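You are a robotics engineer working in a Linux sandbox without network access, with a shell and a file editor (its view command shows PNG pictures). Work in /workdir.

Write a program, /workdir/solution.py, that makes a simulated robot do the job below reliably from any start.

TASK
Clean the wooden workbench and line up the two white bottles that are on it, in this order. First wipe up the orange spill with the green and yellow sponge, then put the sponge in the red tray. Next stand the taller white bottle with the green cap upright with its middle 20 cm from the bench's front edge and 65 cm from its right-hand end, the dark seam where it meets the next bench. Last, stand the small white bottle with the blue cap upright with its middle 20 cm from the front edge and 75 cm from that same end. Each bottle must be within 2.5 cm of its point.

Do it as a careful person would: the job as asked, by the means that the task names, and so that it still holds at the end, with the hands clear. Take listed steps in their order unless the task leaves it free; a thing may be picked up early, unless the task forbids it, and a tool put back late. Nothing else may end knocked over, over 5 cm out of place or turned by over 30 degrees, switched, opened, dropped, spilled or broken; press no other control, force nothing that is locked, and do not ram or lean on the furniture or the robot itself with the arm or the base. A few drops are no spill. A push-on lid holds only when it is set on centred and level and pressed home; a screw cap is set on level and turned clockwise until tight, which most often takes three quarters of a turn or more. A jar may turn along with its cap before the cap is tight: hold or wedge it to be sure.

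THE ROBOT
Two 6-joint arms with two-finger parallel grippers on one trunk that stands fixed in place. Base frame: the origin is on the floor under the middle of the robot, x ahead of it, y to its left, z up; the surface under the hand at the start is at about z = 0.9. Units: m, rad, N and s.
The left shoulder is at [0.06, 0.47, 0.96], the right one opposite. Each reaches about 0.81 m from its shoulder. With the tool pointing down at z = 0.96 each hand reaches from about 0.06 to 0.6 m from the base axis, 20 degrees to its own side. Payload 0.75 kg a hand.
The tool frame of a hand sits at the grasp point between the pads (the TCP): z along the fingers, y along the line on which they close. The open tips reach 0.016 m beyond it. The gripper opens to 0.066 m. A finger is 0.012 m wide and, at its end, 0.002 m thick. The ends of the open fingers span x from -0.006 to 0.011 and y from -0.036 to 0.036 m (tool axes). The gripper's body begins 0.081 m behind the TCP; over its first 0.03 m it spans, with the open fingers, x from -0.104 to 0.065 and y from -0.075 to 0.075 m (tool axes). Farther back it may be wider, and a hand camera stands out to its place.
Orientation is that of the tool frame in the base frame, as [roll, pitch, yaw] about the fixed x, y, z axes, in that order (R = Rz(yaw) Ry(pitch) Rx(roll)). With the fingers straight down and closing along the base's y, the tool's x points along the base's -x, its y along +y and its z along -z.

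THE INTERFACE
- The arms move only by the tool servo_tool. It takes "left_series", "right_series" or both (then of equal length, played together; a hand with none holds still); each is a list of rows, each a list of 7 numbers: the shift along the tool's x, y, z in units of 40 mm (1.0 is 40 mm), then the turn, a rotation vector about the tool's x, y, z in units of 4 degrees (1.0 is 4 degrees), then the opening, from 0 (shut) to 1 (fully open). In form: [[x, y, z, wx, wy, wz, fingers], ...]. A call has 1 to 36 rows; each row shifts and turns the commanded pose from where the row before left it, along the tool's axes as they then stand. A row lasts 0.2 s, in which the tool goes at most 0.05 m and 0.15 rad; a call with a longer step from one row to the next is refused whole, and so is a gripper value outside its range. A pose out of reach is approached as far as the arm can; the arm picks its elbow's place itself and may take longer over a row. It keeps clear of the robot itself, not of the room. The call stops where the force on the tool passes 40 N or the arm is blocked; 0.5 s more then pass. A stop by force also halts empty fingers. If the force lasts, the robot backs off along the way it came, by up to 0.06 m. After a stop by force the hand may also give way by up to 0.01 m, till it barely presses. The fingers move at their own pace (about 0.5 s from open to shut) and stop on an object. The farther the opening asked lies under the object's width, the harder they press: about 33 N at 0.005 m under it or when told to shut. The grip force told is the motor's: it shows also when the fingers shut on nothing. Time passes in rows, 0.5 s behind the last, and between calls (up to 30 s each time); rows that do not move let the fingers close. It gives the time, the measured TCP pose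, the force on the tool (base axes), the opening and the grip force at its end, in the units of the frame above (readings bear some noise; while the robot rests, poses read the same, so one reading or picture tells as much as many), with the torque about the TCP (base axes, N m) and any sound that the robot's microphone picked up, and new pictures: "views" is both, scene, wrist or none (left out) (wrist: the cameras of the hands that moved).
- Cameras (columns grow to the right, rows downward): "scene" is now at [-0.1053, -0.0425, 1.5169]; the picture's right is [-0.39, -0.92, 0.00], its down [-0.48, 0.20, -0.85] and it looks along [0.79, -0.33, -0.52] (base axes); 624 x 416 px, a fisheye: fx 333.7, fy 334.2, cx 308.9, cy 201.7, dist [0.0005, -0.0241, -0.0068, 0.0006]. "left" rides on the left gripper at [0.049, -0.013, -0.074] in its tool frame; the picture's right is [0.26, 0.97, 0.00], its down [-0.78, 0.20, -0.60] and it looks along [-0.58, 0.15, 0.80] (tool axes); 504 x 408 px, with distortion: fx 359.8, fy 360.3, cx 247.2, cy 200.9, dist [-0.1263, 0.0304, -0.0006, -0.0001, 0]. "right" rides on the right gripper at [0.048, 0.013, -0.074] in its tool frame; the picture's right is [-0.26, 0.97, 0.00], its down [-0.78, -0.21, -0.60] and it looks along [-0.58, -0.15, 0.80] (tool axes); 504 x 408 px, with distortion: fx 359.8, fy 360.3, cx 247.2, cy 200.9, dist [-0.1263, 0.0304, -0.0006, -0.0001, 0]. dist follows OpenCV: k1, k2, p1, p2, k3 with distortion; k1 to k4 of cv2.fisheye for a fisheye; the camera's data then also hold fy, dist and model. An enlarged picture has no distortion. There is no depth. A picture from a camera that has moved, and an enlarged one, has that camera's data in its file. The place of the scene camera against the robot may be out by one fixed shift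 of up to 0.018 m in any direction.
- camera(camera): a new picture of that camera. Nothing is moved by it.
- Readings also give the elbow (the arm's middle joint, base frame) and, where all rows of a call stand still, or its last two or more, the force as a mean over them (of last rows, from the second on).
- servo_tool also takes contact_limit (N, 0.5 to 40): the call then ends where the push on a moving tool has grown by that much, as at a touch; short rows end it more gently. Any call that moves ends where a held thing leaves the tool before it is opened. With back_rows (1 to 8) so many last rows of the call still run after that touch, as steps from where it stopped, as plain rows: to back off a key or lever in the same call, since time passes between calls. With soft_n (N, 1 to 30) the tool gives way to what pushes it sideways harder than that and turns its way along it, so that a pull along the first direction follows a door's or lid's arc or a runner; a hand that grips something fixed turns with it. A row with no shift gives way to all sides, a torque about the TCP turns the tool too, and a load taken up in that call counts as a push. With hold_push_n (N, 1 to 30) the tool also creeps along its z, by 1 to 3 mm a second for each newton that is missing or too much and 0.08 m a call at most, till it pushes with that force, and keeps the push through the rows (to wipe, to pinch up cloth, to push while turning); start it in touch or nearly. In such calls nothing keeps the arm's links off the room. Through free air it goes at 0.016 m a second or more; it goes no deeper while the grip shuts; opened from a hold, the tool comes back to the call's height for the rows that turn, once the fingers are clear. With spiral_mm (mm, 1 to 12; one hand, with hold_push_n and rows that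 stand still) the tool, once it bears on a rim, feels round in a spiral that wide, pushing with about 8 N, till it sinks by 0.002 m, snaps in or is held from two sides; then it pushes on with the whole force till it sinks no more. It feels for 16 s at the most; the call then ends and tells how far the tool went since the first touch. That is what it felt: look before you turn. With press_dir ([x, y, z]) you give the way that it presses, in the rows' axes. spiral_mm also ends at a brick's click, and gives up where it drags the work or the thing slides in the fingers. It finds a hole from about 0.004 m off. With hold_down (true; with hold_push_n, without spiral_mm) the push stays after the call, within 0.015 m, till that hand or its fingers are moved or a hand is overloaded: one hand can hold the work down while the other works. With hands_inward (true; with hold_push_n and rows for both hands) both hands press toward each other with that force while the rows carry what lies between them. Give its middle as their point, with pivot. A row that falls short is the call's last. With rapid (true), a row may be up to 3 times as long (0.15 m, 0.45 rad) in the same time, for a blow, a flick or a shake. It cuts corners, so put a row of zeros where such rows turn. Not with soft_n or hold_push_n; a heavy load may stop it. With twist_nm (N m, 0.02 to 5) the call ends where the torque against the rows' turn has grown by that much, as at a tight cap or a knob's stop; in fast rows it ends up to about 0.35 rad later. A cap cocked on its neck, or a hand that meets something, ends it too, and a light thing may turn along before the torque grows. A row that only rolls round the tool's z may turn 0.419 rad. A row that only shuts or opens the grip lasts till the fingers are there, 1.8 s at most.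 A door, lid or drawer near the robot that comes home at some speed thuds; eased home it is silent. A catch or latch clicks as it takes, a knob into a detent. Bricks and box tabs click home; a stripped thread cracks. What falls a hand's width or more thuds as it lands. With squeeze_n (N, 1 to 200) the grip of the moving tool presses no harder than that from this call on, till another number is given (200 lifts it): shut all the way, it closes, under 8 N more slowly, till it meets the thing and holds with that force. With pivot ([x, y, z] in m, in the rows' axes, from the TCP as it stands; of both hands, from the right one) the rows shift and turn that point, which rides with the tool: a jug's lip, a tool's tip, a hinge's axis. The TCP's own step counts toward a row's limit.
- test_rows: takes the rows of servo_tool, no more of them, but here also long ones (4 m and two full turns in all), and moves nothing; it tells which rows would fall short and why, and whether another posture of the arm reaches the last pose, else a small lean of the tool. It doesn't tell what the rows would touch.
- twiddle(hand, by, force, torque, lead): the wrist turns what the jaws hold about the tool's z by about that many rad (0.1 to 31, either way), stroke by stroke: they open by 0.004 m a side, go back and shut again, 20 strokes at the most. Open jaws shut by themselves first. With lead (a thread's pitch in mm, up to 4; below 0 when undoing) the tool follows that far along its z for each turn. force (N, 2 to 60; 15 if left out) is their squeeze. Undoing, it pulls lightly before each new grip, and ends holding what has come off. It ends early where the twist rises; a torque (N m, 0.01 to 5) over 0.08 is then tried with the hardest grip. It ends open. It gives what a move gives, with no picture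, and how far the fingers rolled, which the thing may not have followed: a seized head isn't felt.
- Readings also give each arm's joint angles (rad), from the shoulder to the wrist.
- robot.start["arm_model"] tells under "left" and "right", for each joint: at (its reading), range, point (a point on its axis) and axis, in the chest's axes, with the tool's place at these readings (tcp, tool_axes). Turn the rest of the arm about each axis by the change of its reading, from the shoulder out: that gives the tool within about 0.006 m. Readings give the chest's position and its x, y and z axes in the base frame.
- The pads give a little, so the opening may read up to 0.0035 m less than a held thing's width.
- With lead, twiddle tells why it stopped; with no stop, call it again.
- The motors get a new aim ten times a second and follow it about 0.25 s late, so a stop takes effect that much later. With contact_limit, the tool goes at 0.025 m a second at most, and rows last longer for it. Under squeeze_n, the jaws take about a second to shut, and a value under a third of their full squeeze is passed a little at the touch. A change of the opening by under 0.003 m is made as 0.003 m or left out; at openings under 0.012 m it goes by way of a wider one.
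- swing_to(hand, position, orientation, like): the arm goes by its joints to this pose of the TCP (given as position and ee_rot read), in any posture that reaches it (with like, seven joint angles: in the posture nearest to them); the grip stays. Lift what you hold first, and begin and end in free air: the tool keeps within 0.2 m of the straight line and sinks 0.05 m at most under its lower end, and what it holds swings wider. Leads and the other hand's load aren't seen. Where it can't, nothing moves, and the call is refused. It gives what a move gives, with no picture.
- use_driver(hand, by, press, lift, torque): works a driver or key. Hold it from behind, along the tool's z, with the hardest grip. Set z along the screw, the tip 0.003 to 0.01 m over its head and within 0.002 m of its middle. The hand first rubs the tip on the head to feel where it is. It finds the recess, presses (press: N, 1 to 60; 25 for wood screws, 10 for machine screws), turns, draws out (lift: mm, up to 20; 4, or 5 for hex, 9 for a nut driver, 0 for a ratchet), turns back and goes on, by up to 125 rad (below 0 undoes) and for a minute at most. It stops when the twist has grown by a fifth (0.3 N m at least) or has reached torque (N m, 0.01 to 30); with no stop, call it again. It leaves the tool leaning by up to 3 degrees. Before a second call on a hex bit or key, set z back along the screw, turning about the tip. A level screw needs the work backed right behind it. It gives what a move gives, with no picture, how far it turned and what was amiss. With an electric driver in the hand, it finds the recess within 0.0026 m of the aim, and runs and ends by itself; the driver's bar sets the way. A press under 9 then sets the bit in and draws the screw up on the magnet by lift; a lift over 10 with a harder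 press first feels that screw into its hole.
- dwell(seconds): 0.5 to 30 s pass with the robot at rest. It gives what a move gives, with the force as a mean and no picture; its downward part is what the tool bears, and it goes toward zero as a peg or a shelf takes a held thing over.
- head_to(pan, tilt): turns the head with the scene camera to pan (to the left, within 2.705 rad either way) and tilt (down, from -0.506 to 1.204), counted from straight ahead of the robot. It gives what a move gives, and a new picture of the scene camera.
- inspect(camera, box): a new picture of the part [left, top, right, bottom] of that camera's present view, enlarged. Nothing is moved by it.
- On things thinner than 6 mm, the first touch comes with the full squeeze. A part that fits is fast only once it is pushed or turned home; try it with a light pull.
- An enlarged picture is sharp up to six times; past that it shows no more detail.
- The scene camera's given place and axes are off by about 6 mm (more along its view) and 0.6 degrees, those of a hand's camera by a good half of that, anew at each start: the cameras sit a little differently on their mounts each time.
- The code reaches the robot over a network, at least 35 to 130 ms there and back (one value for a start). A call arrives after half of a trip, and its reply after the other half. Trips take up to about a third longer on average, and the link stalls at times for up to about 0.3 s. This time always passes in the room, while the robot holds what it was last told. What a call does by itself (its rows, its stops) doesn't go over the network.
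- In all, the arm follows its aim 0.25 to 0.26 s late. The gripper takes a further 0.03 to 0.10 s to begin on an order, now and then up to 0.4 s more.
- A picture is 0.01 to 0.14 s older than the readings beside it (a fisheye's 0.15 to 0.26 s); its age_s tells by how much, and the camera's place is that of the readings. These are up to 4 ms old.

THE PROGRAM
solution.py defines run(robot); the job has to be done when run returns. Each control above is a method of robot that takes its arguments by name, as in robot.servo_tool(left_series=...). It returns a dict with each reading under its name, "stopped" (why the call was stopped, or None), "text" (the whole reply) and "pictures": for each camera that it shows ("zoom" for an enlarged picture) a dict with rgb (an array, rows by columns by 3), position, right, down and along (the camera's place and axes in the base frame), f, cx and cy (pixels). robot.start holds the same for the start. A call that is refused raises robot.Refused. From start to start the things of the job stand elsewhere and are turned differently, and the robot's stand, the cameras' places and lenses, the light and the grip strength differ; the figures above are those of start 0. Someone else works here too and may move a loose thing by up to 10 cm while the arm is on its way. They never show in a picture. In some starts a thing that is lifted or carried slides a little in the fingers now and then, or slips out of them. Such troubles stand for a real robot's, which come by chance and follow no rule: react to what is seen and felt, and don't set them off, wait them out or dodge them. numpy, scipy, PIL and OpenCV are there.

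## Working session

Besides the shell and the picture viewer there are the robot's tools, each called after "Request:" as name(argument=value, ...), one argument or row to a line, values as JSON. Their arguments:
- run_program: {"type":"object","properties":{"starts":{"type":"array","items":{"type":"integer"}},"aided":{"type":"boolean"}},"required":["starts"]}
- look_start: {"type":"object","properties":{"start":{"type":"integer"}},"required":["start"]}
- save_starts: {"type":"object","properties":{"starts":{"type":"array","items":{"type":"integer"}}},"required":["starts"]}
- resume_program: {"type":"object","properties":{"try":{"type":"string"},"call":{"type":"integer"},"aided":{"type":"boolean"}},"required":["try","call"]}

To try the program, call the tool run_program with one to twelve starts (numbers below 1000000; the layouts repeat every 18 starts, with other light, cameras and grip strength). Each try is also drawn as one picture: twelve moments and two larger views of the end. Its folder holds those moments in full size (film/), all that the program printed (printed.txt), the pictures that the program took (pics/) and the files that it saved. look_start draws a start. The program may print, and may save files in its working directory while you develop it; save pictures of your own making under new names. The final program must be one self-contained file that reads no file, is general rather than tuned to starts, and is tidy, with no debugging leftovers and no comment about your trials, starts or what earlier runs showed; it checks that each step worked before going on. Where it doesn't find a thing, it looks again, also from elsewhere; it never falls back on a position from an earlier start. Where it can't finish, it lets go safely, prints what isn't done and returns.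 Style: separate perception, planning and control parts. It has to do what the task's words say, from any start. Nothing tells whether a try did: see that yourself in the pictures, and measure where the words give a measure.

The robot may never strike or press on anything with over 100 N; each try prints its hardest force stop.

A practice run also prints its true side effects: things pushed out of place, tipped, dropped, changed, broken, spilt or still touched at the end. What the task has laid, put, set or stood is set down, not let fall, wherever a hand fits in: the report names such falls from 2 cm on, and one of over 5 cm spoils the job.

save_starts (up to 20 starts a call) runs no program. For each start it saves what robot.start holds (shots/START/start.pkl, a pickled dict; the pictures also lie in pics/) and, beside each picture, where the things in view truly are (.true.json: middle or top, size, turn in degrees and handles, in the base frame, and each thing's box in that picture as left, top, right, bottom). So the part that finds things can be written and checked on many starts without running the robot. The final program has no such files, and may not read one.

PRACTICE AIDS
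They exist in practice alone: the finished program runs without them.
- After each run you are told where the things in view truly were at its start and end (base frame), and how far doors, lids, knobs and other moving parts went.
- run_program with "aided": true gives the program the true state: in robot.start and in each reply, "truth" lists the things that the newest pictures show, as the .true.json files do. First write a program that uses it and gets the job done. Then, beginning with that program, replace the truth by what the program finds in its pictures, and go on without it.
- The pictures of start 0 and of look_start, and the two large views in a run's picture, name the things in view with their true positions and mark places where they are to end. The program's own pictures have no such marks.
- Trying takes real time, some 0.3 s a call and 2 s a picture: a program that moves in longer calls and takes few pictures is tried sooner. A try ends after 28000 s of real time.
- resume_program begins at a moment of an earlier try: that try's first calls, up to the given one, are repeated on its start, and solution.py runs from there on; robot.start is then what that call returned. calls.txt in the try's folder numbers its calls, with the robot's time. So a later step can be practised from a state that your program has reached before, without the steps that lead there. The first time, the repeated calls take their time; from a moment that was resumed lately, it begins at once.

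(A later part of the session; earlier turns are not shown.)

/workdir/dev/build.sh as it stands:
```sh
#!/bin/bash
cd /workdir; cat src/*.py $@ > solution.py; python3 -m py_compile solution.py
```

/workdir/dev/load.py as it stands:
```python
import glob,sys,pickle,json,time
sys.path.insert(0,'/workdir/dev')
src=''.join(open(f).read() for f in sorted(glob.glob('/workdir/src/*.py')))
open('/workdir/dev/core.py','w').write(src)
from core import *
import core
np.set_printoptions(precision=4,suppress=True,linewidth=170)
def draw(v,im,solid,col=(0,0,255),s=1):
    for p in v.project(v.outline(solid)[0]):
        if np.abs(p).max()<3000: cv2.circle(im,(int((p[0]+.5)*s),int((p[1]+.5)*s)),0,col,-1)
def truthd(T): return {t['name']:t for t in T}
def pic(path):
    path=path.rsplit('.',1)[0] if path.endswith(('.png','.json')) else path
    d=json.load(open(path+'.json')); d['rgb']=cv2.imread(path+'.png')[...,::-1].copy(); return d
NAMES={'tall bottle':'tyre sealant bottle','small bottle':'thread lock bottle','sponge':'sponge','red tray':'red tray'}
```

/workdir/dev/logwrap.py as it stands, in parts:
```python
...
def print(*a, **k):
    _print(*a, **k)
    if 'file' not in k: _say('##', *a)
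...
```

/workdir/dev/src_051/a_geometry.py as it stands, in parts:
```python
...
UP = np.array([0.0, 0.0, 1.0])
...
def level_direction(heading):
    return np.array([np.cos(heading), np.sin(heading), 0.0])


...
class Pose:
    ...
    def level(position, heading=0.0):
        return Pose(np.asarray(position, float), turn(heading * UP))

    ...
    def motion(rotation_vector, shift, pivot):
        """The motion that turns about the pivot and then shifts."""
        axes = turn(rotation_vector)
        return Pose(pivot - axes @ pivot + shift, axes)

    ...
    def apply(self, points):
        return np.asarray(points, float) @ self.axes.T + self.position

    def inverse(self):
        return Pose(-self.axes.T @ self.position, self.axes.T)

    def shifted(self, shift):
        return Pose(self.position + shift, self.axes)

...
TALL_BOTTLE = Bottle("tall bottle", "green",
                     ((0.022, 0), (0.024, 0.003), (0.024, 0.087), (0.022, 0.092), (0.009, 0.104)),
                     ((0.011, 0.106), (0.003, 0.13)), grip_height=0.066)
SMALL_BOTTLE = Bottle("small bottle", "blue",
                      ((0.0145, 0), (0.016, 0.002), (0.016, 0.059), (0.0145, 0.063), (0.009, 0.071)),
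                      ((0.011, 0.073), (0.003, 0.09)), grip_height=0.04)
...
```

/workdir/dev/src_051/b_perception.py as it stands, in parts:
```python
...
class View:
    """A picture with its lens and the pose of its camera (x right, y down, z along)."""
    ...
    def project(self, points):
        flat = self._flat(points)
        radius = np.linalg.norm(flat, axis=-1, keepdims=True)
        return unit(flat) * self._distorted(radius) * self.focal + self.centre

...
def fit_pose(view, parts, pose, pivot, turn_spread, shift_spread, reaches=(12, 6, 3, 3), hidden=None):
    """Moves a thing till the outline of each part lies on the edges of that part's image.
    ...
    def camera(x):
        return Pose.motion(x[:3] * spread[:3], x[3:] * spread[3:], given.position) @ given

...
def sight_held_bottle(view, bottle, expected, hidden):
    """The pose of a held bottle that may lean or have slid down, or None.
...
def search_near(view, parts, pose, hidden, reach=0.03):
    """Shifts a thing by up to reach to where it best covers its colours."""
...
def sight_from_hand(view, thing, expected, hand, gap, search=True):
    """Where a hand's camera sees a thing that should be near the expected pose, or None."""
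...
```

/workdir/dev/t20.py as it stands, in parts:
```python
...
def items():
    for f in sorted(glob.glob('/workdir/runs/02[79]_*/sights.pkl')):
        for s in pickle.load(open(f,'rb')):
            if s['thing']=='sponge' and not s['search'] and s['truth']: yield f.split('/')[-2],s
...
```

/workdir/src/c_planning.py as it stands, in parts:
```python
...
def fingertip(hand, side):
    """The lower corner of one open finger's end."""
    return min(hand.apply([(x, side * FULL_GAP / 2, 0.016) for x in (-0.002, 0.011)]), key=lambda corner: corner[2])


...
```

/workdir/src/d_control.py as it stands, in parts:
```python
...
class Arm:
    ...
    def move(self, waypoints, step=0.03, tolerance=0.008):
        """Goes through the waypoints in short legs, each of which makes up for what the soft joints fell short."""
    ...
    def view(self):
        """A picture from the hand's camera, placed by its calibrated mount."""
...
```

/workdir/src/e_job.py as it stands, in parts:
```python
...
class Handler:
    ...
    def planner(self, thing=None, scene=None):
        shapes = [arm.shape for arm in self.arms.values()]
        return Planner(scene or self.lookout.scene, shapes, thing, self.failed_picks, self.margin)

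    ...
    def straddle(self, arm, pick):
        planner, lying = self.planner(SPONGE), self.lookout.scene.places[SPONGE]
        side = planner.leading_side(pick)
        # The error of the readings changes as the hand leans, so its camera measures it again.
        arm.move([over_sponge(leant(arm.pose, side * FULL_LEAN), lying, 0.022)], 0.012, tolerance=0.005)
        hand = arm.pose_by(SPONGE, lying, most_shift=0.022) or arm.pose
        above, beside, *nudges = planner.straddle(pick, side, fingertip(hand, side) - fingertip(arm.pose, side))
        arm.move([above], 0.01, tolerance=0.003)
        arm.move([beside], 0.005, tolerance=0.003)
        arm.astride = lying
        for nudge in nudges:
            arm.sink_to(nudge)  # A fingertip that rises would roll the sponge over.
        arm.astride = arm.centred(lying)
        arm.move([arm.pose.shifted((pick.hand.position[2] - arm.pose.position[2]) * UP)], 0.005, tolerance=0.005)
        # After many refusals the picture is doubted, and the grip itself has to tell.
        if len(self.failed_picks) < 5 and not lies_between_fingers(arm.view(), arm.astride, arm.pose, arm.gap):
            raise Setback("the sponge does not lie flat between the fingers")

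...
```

```bash
cd /workdir/dev; cat > t38.py <<'EOF'
from load import *
rows=[]
for f in sorted(glob.glob('/workdir/runs/0[3-5]*_start*/sights.pkl')):
    try: S=pickle.load(open(f,'rb'))
    except Exception: continue
    for s in S:
        if s['thing'].startswith('held') and s['truth']:
            rows.append((f.split('/')[-2],s))
print(len(rows))
pickle.dump(rows,open('/tmp/held.pkl','wb'))
for name,s in rows:
    b=TALL_BOTTLE if 'tall' in s['thing'] else SMALL_BOTTLE
    v=View(s['pic']); e=Pose(*s['expected'])
    seen=sight_held_bottle(v,b,e,s['hidden'])
    if seen is None or s['truth']['tilt']>7:
        print(name,s['thing'],'true tilt',s['truth']['tilt'],'true shift',np.round((s['truth']['centre']-e.apply(b.height/2*UP))*1000),'seen',None if seen is None else (np.round(np.degrees(seen.lean)),np.round((seen.apply(b.height/2*UP)-e.apply(b.height/2*UP))*1000)))
EOF
python3 t38.py
```

```text
146
031_start39 held tall bottle true tilt 10 true shift [-15.  -8.  16.] seen (np.float64(8.0), array([  3., -14.,   5.]))
033_start55 held tall bottle true tilt 33 true shift [ 23. -18. -19.] seen None
033_start57 held tall bottle true tilt 8 true shift [-9.  1. -8.] seen (np.float64(8.0), array([ -2.,  -3., -10.]))
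033_start57 held small bottle true tilt 1 true shift [ 3. -9. -8.] seen None
033_start58 held tall bottle true tilt 90 true shift [-4.  1. -2.] seen (np.float64(93.0), array([-0., -1., -4.]))
033_start58 held small bottle true tilt 93 true shift [ 4.  2. -6.] seen (np.float64(91.0), array([ 0., -0., -0.]))
033_start60 held tall bottle true tilt 89 true shift [-2.  2.  0.] seen (np.float64(89.0), array([ 0.,  0., -3.]))
035_start75 held tall bottle true tilt 10 true shift [-14.  -9.  17.] seen (np.float64(8.0), array([  3., -13.,   7.]))
036_start59 held small bottle true tilt 8 true shift [  1. -33. -10.] seen None
036_start78 held tall bottle true tilt 91 true shift [-5.  4. -2.] seen (np.float64(86.0), array([0., 3., 0.]))
036_start78 held small bottle true tilt 89 true shift [-4.  2. -0.] seen (np.float64(90.0), array([-0.,  1., -2.]))
036_start78 held small bottle true tilt 1 true shift [ 2. -1. -3.] seen None
036_start80 held small bottle true tilt 91 true shift [7. 6. 0.] seen (np.float64(92.0), array([ 8.,  5., -0.]))
043_start1011 held tall bottle true tilt 10 true shift [-12.  -9.  17.] seen (np.float64(8.0), array([  3., -12.,   7.]))
044_start1011 held tall bottle true tilt 9 true shift [-11.  -9.  17.] seen (np.float64(6.0), array([  7., -12.,   4.]))
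053_start1011 held tall bottle true tilt 10 true shift [-11.  -9.  17.] seen (np.float64(7.0), array([  7., -12.,   3.]))
053_start1018 held small bottle true tilt 21 true shift [-4.  4. -6.] seen None
```

```bash
cd /workdir/dev; cat > t39.py <<'EOF'
from load import *
rows=pickle.load(open('/tmp/held.pkl','rb'))
ims=[]
def fit(view,bottle,expected,hidden):
    parts, grip, eye = bottle.parts(view.colours), expected.apply(bottle.grip_height * UP), view.camera.position
    ray = search_near(view, parts, expected, hidden).apply(bottle.grip_height * UP) - eye
    point = eye + ray * max(np.linalg.norm((grip - eye)[:2]) / np.linalg.norm(ray[:2]), (grip - eye)[2] / ray[2])
    return fit_pose(view, parts, expected.shifted(point - grip), point, (0.04, 0.02, 1e-4),(1e-4, 0.008, 0.008), (24, 16, 8, 4, 3), hidden)
for name,s in rows:
    b=TALL_BOTTLE if 'tall' in s['thing'] else SMALL_BOTTLE
    if (name,s['truth']['tilt']) not in (('033_start55',33),('053_start1018',21),('036_start59',8),('033_start57',1),('036_start78',1)): continue
    v=View(s['pic']); e=Pose(*s['expected'])
    if sight_held_bottle(v,b,e,s['hidden']): continue
    print(name,{k:x for k,x in s['truth'].items() if k not in('box','name')})
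    g=e.apply(b.grip_height*UP); res=[(round(fit(v,b,e,s['hidden'])[1],2),0,0)]
    for mag in (0.3,0.55):
        for a in range(0,360,45):
            d=level_direction(np.radians(a))
            seen,sup=fit(v,b,Pose.motion(mag*np.cross(UP,d),0,g)@e,s['hidden']); res.append((round(sup,2),mag,a,np.round(np.degrees(seen.axes[:2,2])).tolist()))
    print('  ',res[0],sorted(res,reverse=True)[:4])
    im=v.rgb[...,::-1].copy(); draw(v,im,e.apply(b.skin)); c=v.project(g).astype(int); h,w=im.shape[:2]
    x0,y0=np.clip(c[0]-130,0,w-260),np.clip(c[1]-130,0,h-260); ims.append(im[y0:y0+260,x0:x0+260])
cv2.imwrite('/tmp/c.png',np.hstack(ims))
EOF
python3 t39.py 2>&1 | sed 's/np.float64//g'
```

```text
033_start55 {'centre': [0.44, 0.004, 0.968], 'size': [0.048, 0.048, 0.13], 'yaw': 24.0, 'tilt': 33, 'foot_top_z': [0.896, 1.039]}
   ((0.46), 0, 0) [((0.83), 0.55, 0, [30.0, -2.0]), ((0.6), 0.3, 0, [17.0, -1.0]), ((0.56), 0.3, 45, [12.0, -0.0]), ((0.54), 0.3, 270, [-0.0, -19.0])]
033_start57 {'centre': [0.423, 0.007, 0.957], 'size': [0.032, 0.032, 0.09], 'yaw': -104.0, 'tilt': 1, 'foot_top_z': [0.912, 1.003]}
   (0.0, 0, 0) [(0.0, 0.55, 315, [21.0, -21.0]), (0.0, 0.55, 270, [-0.0, -30.0]), (0.0, 0.55, 225, [-22.0, -21.0]), (0.0, 0.55, 180, [-30.0, 0.0])]
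036_start59 {'centre': [0.473, -0.017, 0.953], 'size': [0.032, 0.032, 0.09], 'yaw': -167.0, 'tilt': 8, 'foot_top_z': [0.906, 1.001]}
   (0.0, 0, 0) [((1.0), 0.3, 135, [-12.0, 9.0]), ((0.87), 0.55, 45, [21.0, 21.0]), ((0.78), 0.55, 90, [-0.0, 31.0]), (0.0, 0.55, 315, [21.0, -21.0])]
036_start78 {'centre': [0.47, 0.013, 0.958], 'size': [0.032, 0.032, 0.09], 'yaw': 43.0, 'tilt': 1, 'foot_top_z': [0.913, 1.004]}
   (0.0, 0, 0) [(0.0, 0.55, 315, [21.0, -22.0]), (0.0, 0.55, 270, [0.0, -30.0]), (0.0, 0.55, 225, [-21.0, -22.0]), (0.0, 0.55, 180, [-30.0, -0.0])]
053_start1018 {'centre': [0.419, 0.026, 0.958], 'size': [0.032, 0.032, 0.09], 'yaw': -67.0, 'tilt': 21, 'foot_top_z': [0.91, 1.006]}
   (0.0, 0, 0) [((1.0), 0.55, 180, [-30.0, 3.0]), ((1.0), 0.55, 135, [-21.0, 20.0]), ((0.92), 0.55, 90, [-0.0, 27.0]), ((0.89), 0.3, 90, [-0.0, 17.0])]
```

View /tmp/c.png

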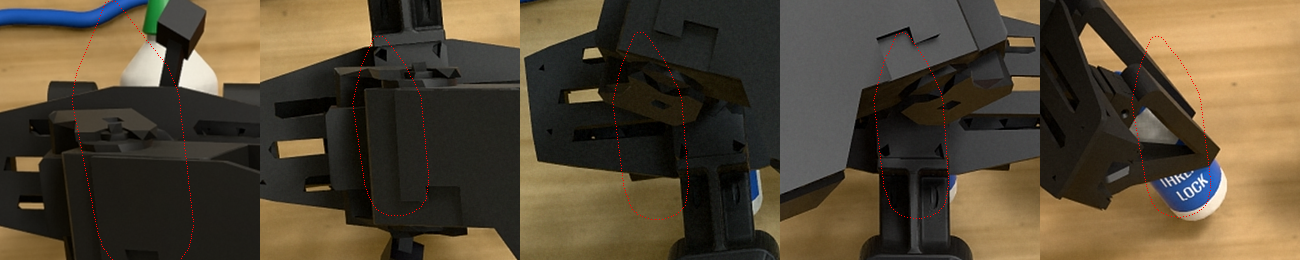

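```bash
cd /workdir/dev; cat > t40.py <<'EOF'
import sys,re,glob,ast,numpy as np
# the leading fingertip's planned depth is 6 at the start; prints its estimated depth (mm) after each call
for d in sorted(sum((glob.glob(f'/workdir/runs/{a}_*') for a in sys.argv[1:]),[])):
    L=open(d+'/log.txt').read().split('\n'); top=0.932; z=None; seq=[]; z0=None; on=False
    for line in L:
        m=re.search(r'spong (\[.*?\]) ([\d.]+)',line)
        if m: top=float(m.group(2))
        m=re.search(r' p(\[.*?\])',line)
        if 'lean error' in line: err=ast.literal_eval(line[line.index('['):])[2]
        if 'sink_to<straddle' in line:
            if z0 is None: z0=z
            seq.append('%d(%d)'%(round((ast.literal_eval(m.group(1))[2]-z0)*1000),round((top-0.932)*1000)))
        if m: z=ast.literal_eval(m.group(1))[2]
        if '<grip' in line: break
    lean=0.4*np.array([1,1,.8,.55,.275,0]); plan=33*np.sin(lean)+18.5*np.cos(lean)-np.array([7,7,8,8,9,11])-err*lean/0.4; plan-=33*np.sin(.4)+18.5*np.cos(.4)-6-err
    print(d.split('/')[-1][-9:],'plan',np.round(plan).astype(int).tolist(),'got',' '.join(seq))
EOF
python3 t40.py 052 053
```

```text
start1009 plan [-1, -1, -6, -10, -17, -25] got -1(0) 0(0) -6(0) -9(0) -16(0) -22(0)
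start1013 plan [-1, -1, -5, -9, -15, -22] got -5(0) -5(0) -3(3) -6(3) -12(1) -16(0)
start1027 plan [-1, -1, -5, -10, -16, -23] got -1(0) -4(0) -6(0) -6(0) -12(0) -18(0)
start1031 plan [-1, -1, -5, -9, -15, -23] got 1(0) 0(0) -2(0) -6(0) -10(0) -16(0)
2_start55 plan [-1, -1, -5, -10, -16, -24] got -3(0) -5(0) -9(0) -6(0) -10(0) -16(0) -23(0)
2_start59 plan [-1, -1, -5, -9, -15, -22] got -4(0) -5(0) -7(0) -11(0) -14(0) -19(0)
2_start73 plan [-1, -1, -6, -11, -17, -25] got -4(0) -5(0) -8(0) -12(0) -18(0) -24(0)
2_start77 plan [-1, -1, -5, -9, -15, -22] got 1(0) 1(0) -2(0) -6(0) -10(0) -14(0) -15(0)
start1010 plan [-1, -1, -4, -6, -10, -15] got -3(0) -3(0) -6(0) -10(0) -14(0) -17(0)
start1011 plan [-1, -1, -4, -8, -13, -19] got -1(0) -2(0) -3(0) -8(0) -12(0) -19(0)
start1012 plan [-1, -1, -4, -7, -11, -17] got -4(0) -5(0) -6(0) -9(0) -13(0) -18(0)
start1014 plan [-1, -1, -4, -6, -10, -16] got -3(0) -5(0) -7(0) -9(0) -12(0) -18(0)
start1015 plan [-1, -1, -4, -7, -11, -17] got 3(0) 2(0) -1(0) -2(0) -4(0) -8(0) -14(0)
start1016 plan [-1, -1, -3, -5, -9, -13] got -6(0) -9(0) -11(0) -10(3) -9(8) -7(12) -9(10)
start1017 plan [-1, -1, -4, -7, -12, -18] got -3(0) -2(0) -6(0) -10(0) -14(0) -20(0)
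start1018 plan [-1, -1, -3, -5, -8, -13] got -4(0) -5(0) -6(0) -8(0) -10(0) -13(0)
start1019 plan [-1, -1, -4, -6, -9, -14] got -6(0) -5(0) -5(1) -7(1) -13(0) -19(0)
start1020 plan [-1, -1, -4, -6, -11, -16] got -1(0) -1(0) -3(0) -5(0) -9(0) -13(0)
start1025 plan [-1, -1, -3, -4, -7, -12] got -4(0) -5(0) -5(0) -7(0) -10(0) -14(0)
start1027 plan [-1, -1, -6, -10, -17, -25] got -4(0) -6(0) -9(0) -10(1) -16(0) -24(0)
```

```bash
cd /workdir; python3 - <<'EOF'
def sub(path, old, new):
    s=open(path).read(); assert s.count(old)==1,(path,old,s.count(old)); open(path,'w').write(s.replace(old,new))
sub('src/e_job.py','''        above, beside, *nudges = planner.straddle(pick, side, fingertip(hand, side) - fingertip(arm.pose, side))
        arm.move([above], 0.01, tolerance=0.003)
        arm.move([beside], 0.005, tolerance=0.003)
''','''        above, beside, close, *nudges = planner.straddle(pick, side, fingertip(hand, side) - fingertip(arm.pose, side))
        arm.move([above], 0.01, tolerance=0.003)
        arm.move([beside], 0.005, tolerance=0.003)
        arm.move([close], 0.004, tolerance=0.003)
''')
EOF
grep -n "sight_bottle_held_by" runs/033_start55/log.txt runs/036_start59/log.txt runs/033_start57/log.txt | cut -c1-120; grep -B3 "held tall" runs/033_start55/log.txt | cut -c1-140
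cat > dev/held_probe.py <<'EOF'

# ---- development: the hand's picture of a held bottle ----
def run(robot):
    import pickle
    side = min(('left', 'right'), key=lambda s: robot.dwell(seconds=0.5)[s + '_finger_gap'])
    out = robot.camera(camera=side)
    pickle.dump((side, dict(out)), open('held.pkl', 'wb'))
EOF
dev/build.sh dev/held_probe.py
```

```text
runs/033_start55/log.txt:155:143 ins zoom<sight_bottle_held_by | tall  [0.44, 0.004, 0.968] 33
runs/036_start59/log.txt:134:122 ins zoom<sight_bottle_held_by | tall  [0.469, -0.091, 0.975] 4
runs/036_start59/log.txt:206:185 ins zoom<sight_bottle_held_by | small [0.473, -0.017, 0.953] 8
runs/036_start59/log.txt:242:217 ins zoom<sight_bottle_held_by
runs/033_start57/log.txt:132:120 ins zoom<sight_bottle_held_by
runs/033_start57/log.txt:203:182 ins zoom<sight_bottle_held_by
runs/033_start57/log.txt:238:213 ins zoom<sight_bottle_held_by
141 ser move<bring r1 t185 p[0.427, 0.026, 0.975] F[2.1, 13.1, 11.4] g0.043/30.8 | tall  [0.439, 0.005, 0.968] 32
142 ins zoom<notice_moves | tall  [0.439, 0.004, 0.968] 33
143 ins zoom<sight_bottle_held_by | tall  [0.44, 0.004, 0.968] 33
    held tall bottle NONE
```

Request:
resume_program(
  try="053_start1018",
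  call=124,
  aided=true,
)

```text
start 1018: the program ran to its end; ended at 149 s after 3 calls; force stops 0; side effects: threadlock is still touched; threadlock does not stay where it was left; picture: runs/054_start1018/film.png
truly, at the start (base frame, m): sponge middle [0.405, -0.148, 0.916]; red tray middle [0.447, -0.337, 0.922], turned 167.0 degrees; tyre sealant bottle middle [0.441, 0.126, 0.965], turned 99.0 degrees; tyre bench top top [0.368, 0.02, 0.9], turned -90.0 degrees; thread lock bottle middle [0.261, 0.155, 0.945], turned -34.0 degrees; tube patch middle [0.3, -0.32, 0.901], turned 90.0 degrees; tube patch middle [0.32, -0.36, 0.901], turned 90.0 degrees; tube patch middle [0.3, -0.4, 0.901], turned 90.0 degrees; air hose middle [0.637, 0.043, 0.912]; air chuck middle [0.71, -0.085, 0.957], turned -90.0 degrees
truly, at the end (base frame, m): sponge middle [0.457, -0.34, 0.92]; red tray middle [0.447, -0.337, 0.922], turned 167.0 degrees; tyre sealant bottle middle [0.421, -0.078, 0.965], turned 111.0 degrees; tyre bench top top [0.368, 0.02, 0.9], turned -90.0 degrees; thread lock bottle middle [0.419, 0.027, 0.957], turned -67.0 degrees; air hose middle [0.637, 0.043, 0.912]; half-filled inner tube middle [0.4, -0.58, 0.915], turned 130.0 degrees; tube patch middle [0.3, -0.4, 0.901], turned 90.0 degrees; tube patch middle [0.32, -0.36, 0.901], turned 90.0 degrees; air chuck middle [0.71, -0.085, 0.957], turned -90.0 degrees; tube patch middle [0.3, -0.32, 0.901], turned 90.0 degrees; tyre inflator vent button middle [0.78, -0.005, 0.991], slid to -0.0 (shut 0.0, open 0.003); tyre inflator fill button middle [0.78, 0.045, 0.991], slid to -0.0 (shut 0.0, open 0.003); tyre inflator pressure dial middle [0.782, 0.12, 1.0], turned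 to -0.0 degrees (shut 0.0, open 120.0); small tyre middle [0.451, 0.245, 0.66], turned -161.0 degrees; patch press start button middle [0.593, -0.6, 0.93], slid to -0.0 (shut 0.0, open 0.003)
truly, parts that move: patch press start button slides from 0 (shut) to 3 (open) mm: -0 at the start, -0 to -0 on the way, -0 at the end; patch press power switch turns from 0 (shut) to 50 (open) degrees: -0 at the start, -0 to -0 on the way, -0 at the end; tyre inflator vent button slides from 0 (shut) to 3 (open) mm: -0 at the start, -0 to -0 on the way, -0 at the end; tyre inflator fill button slides from 0 (shut) to 3 (open) mm: -0 at the start, -0 to -0 on the way, -0 at the end; tyre inflator pressure dial turns from 0 (shut) to 120 (open) degrees: -0 at the start, -0 to -0 on the way, -0 at the end; bead breaker lever turns from 0 (shut) to 70 (open) degrees: -0 at the start, -0 to -0 on the way, -0 at the end; compressor power switch turns from 0 (shut) to 50 (open) degrees: -0 at the start, -0 to -0 on the way, -0 at the end
```

Request:
resume_program(
  try="033_start55",
  call=142,
  aided=true,
)

```text
start 55: the program ran to its end; ended at 187 s after 3 calls; force stops 1, the hardest at 40 N; side effects: sealant is still touched; picture: runs/055_start55/film.png
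truly, at the start (base frame, m): sponge middle [0.261, 0.021, 0.916]; red tray middle [0.45, -0.18, 0.922], turned 90.0 degrees; tyre sealant bottle middle [0.428, 0.266, 0.965], turned -68.0 degrees; tyre bench top top [0.368, 0.12, 0.9], turned -90.0 degrees; thread lock bottle middle [0.323, 0.281, 0.945], turned -138.0 degrees; tube patch middle [0.3, -0.22, 0.901], turned 90.0 degrees; tube patch middle [0.32, -0.26, 0.901], turned 90.0 degrees; tube patch middle [0.3, -0.3, 0.901], turned 90.0 degrees; air hose middle [0.637, 0.143, 0.912]; rubber mallet middle [0.545, 0.42, 0.929], turned 90.0 degrees
truly, at the end (base frame, m): sponge middle [0.463, -0.199, 0.92]; red tray middle [0.45, -0.181, 0.922], turned 90.0 degrees; tyre sealant bottle middle [0.44, 0.004, 0.968], turned 24.0 degrees; tyre bench top top [0.368, 0.12, 0.9], turned -90.0 degrees; thread lock bottle middle [0.323, 0.281, 0.945], turned -138.0 degrees; air hose middle [0.637, 0.143, 0.912]; air chuck middle [0.71, 0.015, 0.957], turned -90.0 degrees; tube patch middle [0.3, -0.22, 0.901], turned 90.0 degrees; tube patch middle [0.32, -0.26, 0.901], turned 90.0 degrees; tube patch middle [0.3, -0.3, 0.901], turned 90.0 degrees; tyre inflator vent button middle [0.78, 0.095, 0.991], slid to -0.0 (shut 0.0, open 0.003); rubber mallet middle [0.545, 0.42, 0.929], turned 90.0 degrees; scooter wheel middle [0.37, 0.72, 0.925], turned -70.0 degrees; tyre inflator fill button middle [0.78, 0.145, 0.991], slid to -0.0 (shut 0.0, open 0.003); small tyre middle [0.452, -0.102, 0.61], turned 115.0 degrees; tyre inflator pressure dial middle [0.782, 0.22, 1.0], turned to -0.0 degrees (shut 0.0, open 120.0)
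truly, parts that move: patch press power switch turns from 0 (shut) to 50 (open) degrees: -0 at the start, -0 to -0 on the way, -0 at the end; tyre inflator vent button slides from 0 (shut) to 3 (open) mm: -0 at the start, -0 to -0 on the way, -0 at the end; tyre inflator fill button slides from 0 (shut) to 3 (open) mm: -0 at the start, -0 to -0 on the way, -0 at the end; tyre inflator pressure dial turns from 0 (shut) to 120 (open) degrees: -0 at the start, -0 to -0 on the way, -0 at the end; bead breaker lever turns from 0 (shut) to 70 (open) degrees: -0 at the start, -0 to -0 on the way, -0 at the end
```

Request:
resume_program(
  try="053_start1018",
  call=92,
  aided=true,
)

```text
start 1018: the program ran to its end; ended at 115 s after 3 calls; force stops 0; side effects: sealant is still touched; picture: runs/056_start1018/film.png
truly, at the start (base frame, m): sponge middle [0.405, -0.148, 0.916]; red tray middle [0.447, -0.337, 0.922], turned 167.0 degrees; tyre sealant bottle middle [0.441, 0.126, 0.965], turned 99.0 degrees; tyre bench top top [0.368, 0.02, 0.9], turned -90.0 degrees; thread lock bottle middle [0.261, 0.155, 0.945], turned -34.0 degrees; tube patch middle [0.3, -0.32, 0.901], turned 90.0 degrees; tube patch middle [0.32, -0.36, 0.901], turned 90.0 degrees; tube patch middle [0.3, -0.4, 0.901], turned 90.0 degrees; air hose middle [0.637, 0.043, 0.912]; air chuck middle [0.71, -0.085, 0.957], turned -90.0 degrees
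truly, at the end (base frame, m): sponge middle [0.457, -0.34, 0.92]; red tray middle [0.447, -0.337, 0.922], turned 167.0 degrees; tyre sealant bottle middle [0.422, -0.081, 0.981], turned 110.0 degrees; tyre bench top top [0.368, 0.02, 0.9], turned -90.0 degrees; thread lock bottle middle [0.261, 0.155, 0.945], turned -34.0 degrees; air hose middle [0.637, 0.043, 0.912]; half-filled inner tube middle [0.4, -0.58, 0.915], turned 130.0 degrees; tube patch middle [0.3, -0.32, 0.901], turned 90.0 degrees; tube patch middle [0.3, -0.4, 0.901], turned 90.0 degrees; air chuck middle [0.71, -0.085, 0.957], turned -90.0 degrees; tube patch middle [0.32, -0.36, 0.901], turned 90.0 degrees; tyre inflator vent button middle [0.78, -0.005, 0.991], slid to -0.0 (shut 0.0, open 0.003); tyre inflator fill button middle [0.78, 0.045, 0.991], slid to -0.0 (shut 0.0, open 0.003); small tyre middle [0.452, -0.202, 0.61], turned 115.0 degrees; patch press start button middle [0.593, -0.6, 0.93], slid to -0.0 (shut 0.0, open 0.003); patch press power switch middle [0.58, -0.655, 0.924], turned to -0.0 degrees (shut 0.0, open 50.0)
truly, parts that move: patch press start button slides from 0 (shut) to 3 (open) mm: -0 at the start, -0 to -0 on the way, -0 at the end; patch press power switch turns from 0 (shut) to 50 (open) degrees: -0 at the start, -0 to -0 on the way, -0 at the end; tyre inflator vent button slides from 0 (shut) to 3 (open) mm: -0 at the start, -0 to -0 on the way, -0 at the end; tyre inflator fill button slides from 0 (shut) to 3 (open) mm: -0 at the start, -0 to -0 on the way, -0 at the end; tyre inflator pressure dial turns from 0 (shut) to 120 (open) degrees: -0 at the start, -0 to -0 on the way, -0 at the end; bead breaker lever turns from 0 (shut) to 70 (open) degrees: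 -0 at the start, -0 to -0 on the way, -0 at the end; compressor power switch turns from 0 (shut) to 50 (open) degrees: -0 at the start, -0 to -0 on the way, -0 at the end
```

```bash
cd /workdir/dev; cat > t41.py <<'EOF'
from load import *
ims=[]
for d,b in (('054_start1018',SMALL_BOTTLE),('055_start55',TALL_BOTTLE),('056_start1018',TALL_BOTTLE)):
    side,out=pickle.load(open(f'../runs/{d}/held.pkl','rb'))
    v=View(out['pictures'][side])
    hand=Pose(np.array(out[side+'_position']),Rotation.from_euler('xyz',out[side+'_ee_rot']).as_matrix()); gap=out[side+'_finger_gap']
    e=Pose.level(hand.position-b.grip_height*UP)
    tr=[t for t in out['truth'] if t['name']==NAMES[b.name]][0]
    print(d,side,'gap',gap,'tilt',tr['tilt'],'centre-exp',np.round((tr['centre']-e.apply(b.height/2*UP))*1000))
    im=v.rgb[...,::-1].copy(); draw(v,im,e.apply(b.skin))
    for sw in (0,0.3,-0.3,0.6,-0.6):
        g=Pose.motion(sw*hand.axes[:,1],0,hand.position)@e
        s=sight_from_hand(v,b,g,hand,gap)
        print('  ',sw,None if s is None else (np.round(np.degrees(s.lean)),np.round((s.apply(b.height/2*UP)-e.apply(b.height/2*UP))*1000)))
    ims.append(im)
cv2.imwrite('/tmp/c.png',np.hstack(ims))
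EOF
python3 t41.py | sed 's/np.float64//g'
```

```text
Traceback (most recent call last):
  File "/workdir/dev/t41.py", line 6, in <module>
    hand=Pose(np.array(out[side+'_position']),Rotation.from_euler('xyz',out[side+'_ee_rot']).as_matrix()); gap=out[side+'_finger_gap']
                       ~~~^^^^^^^^^^^^^^^^^^
KeyError: 'left_position'
```

View /tmp/c.png

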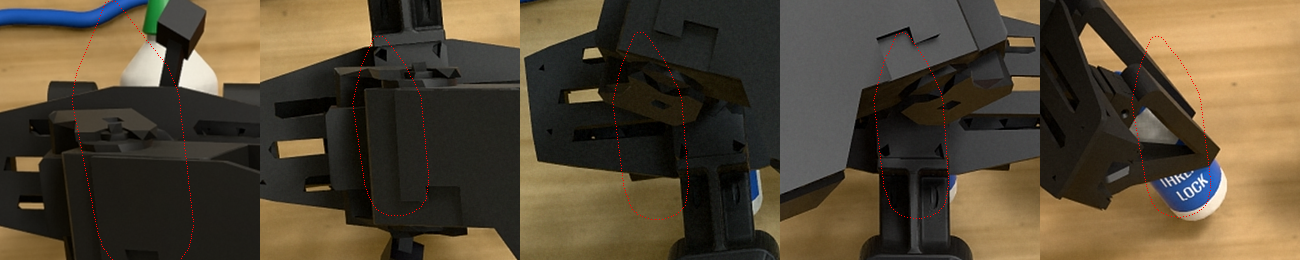

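```bash
cd /workdir/dev; python3 - <<'EOF'
s=open('t41.py').read()
s=s.replace("""    hand=Pose(np.array(out[side+'_position']),Rotation.from_euler('xyz',out[side+'_ee_rot']).as_matrix()); gap=out[side+'_finger_gap']
""","""    st=pickle.load(open('../shots/0/start.pkl','rb'))
    mount=Pose(np.array(st[side+'_position']),Rotation.from_euler('xyz',st[side+'_ee_rot']).as_matrix()).inverse()@View(st['pictures'][side]).camera
    hand=v.camera@mount.inverse(); gap={'054':0.026,'055':0.043,'056':0.045}[d[:3]]
""")
open('t41.py','w').write(s)
EOF
python3 t41.py | sed 's/np.float64//g'
```

```text
054_start1018 left gap 0.026 tilt 21 centre-exp [ 0. 15. -7.]
   0 ((7.0), array([ -4.,   9., -14.]))
   0.3 ((5.0), array([ -6.,  14., -14.]))
   -0.3 ((10.0), array([  1.,  -6., -13.]))
   0.6 None
   -0.6 None
055_start55 right gap 0.043 tilt 33 centre-exp [ 11. -22.  -6.]
   0 None
   0.3 None
   -0.3 None
   0.6 None
   -0.6 None
056_start1018 left gap 0.045 tilt 1 centre-exp [1. 7. 3.]
   0 None
   0.3 ((21.0), array([ 9., -9., 24.]))
   -0.3 ((16.0), array([ 7., -0.,  6.]))
   0.6 None
   -0.6 None
```

View /tmp/c.png

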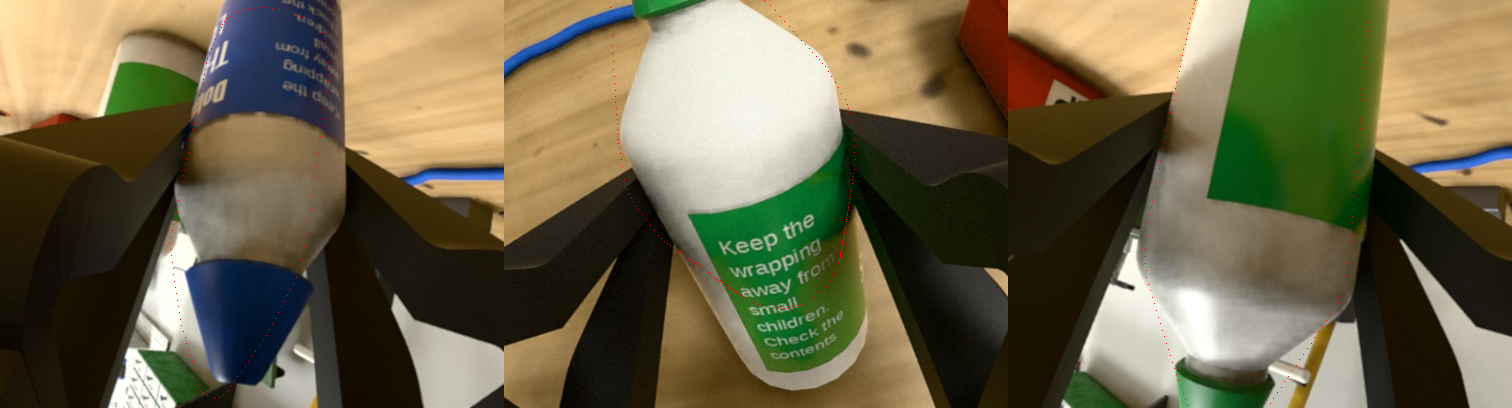

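```bash
cd /workdir; dev/build.sh; python3 - <<'EOF'
import ast,re,collections
src=open('solution.py').read(); t=ast.parse(src)
names=collections.Counter(re.findall(r'[A-Za-z_]\w*',src))
defs=[n.name for n in ast.walk(t) if isinstance(n,(ast.FunctionDef,ast.ClassDef))]+[x.id for n in t.body if isinstance(n,ast.Assign) for tg in n.targets for x in ast.walk(tg) if isinstance(x,ast.Name)]+[a.asname or a.name for n in t.body if isinstance(n,(ast.Import,ast.ImportFrom)) for a in n.names]
print('unused:',[d for d in defs if names[d]<2])
print('long:',[i+1 for i,l in enumerate(src.split('\n')) if len(l)>120], 'lines',src.count('\n'))
print([l.strip() for l in src.split('\n') if re.search(r'\b(open\(|pickle|truth|trial|debug|TODO|print\()',l)])
EOF
cp solution.py dev/solution_057.py; cp -r src dev/src_057; md5sum solution.py
```

```text
unused: ['run', '__matmul__']
long: [] lines 1835
['print("The job is done.")', 'print(f"Setback: {setback}.")', 'print("Not done: " + "; ".join(words for words, _ in self.open_steps()) + ".")']
1dcccdf0c9e4add86ac58f170cc7b062  solution.py
```

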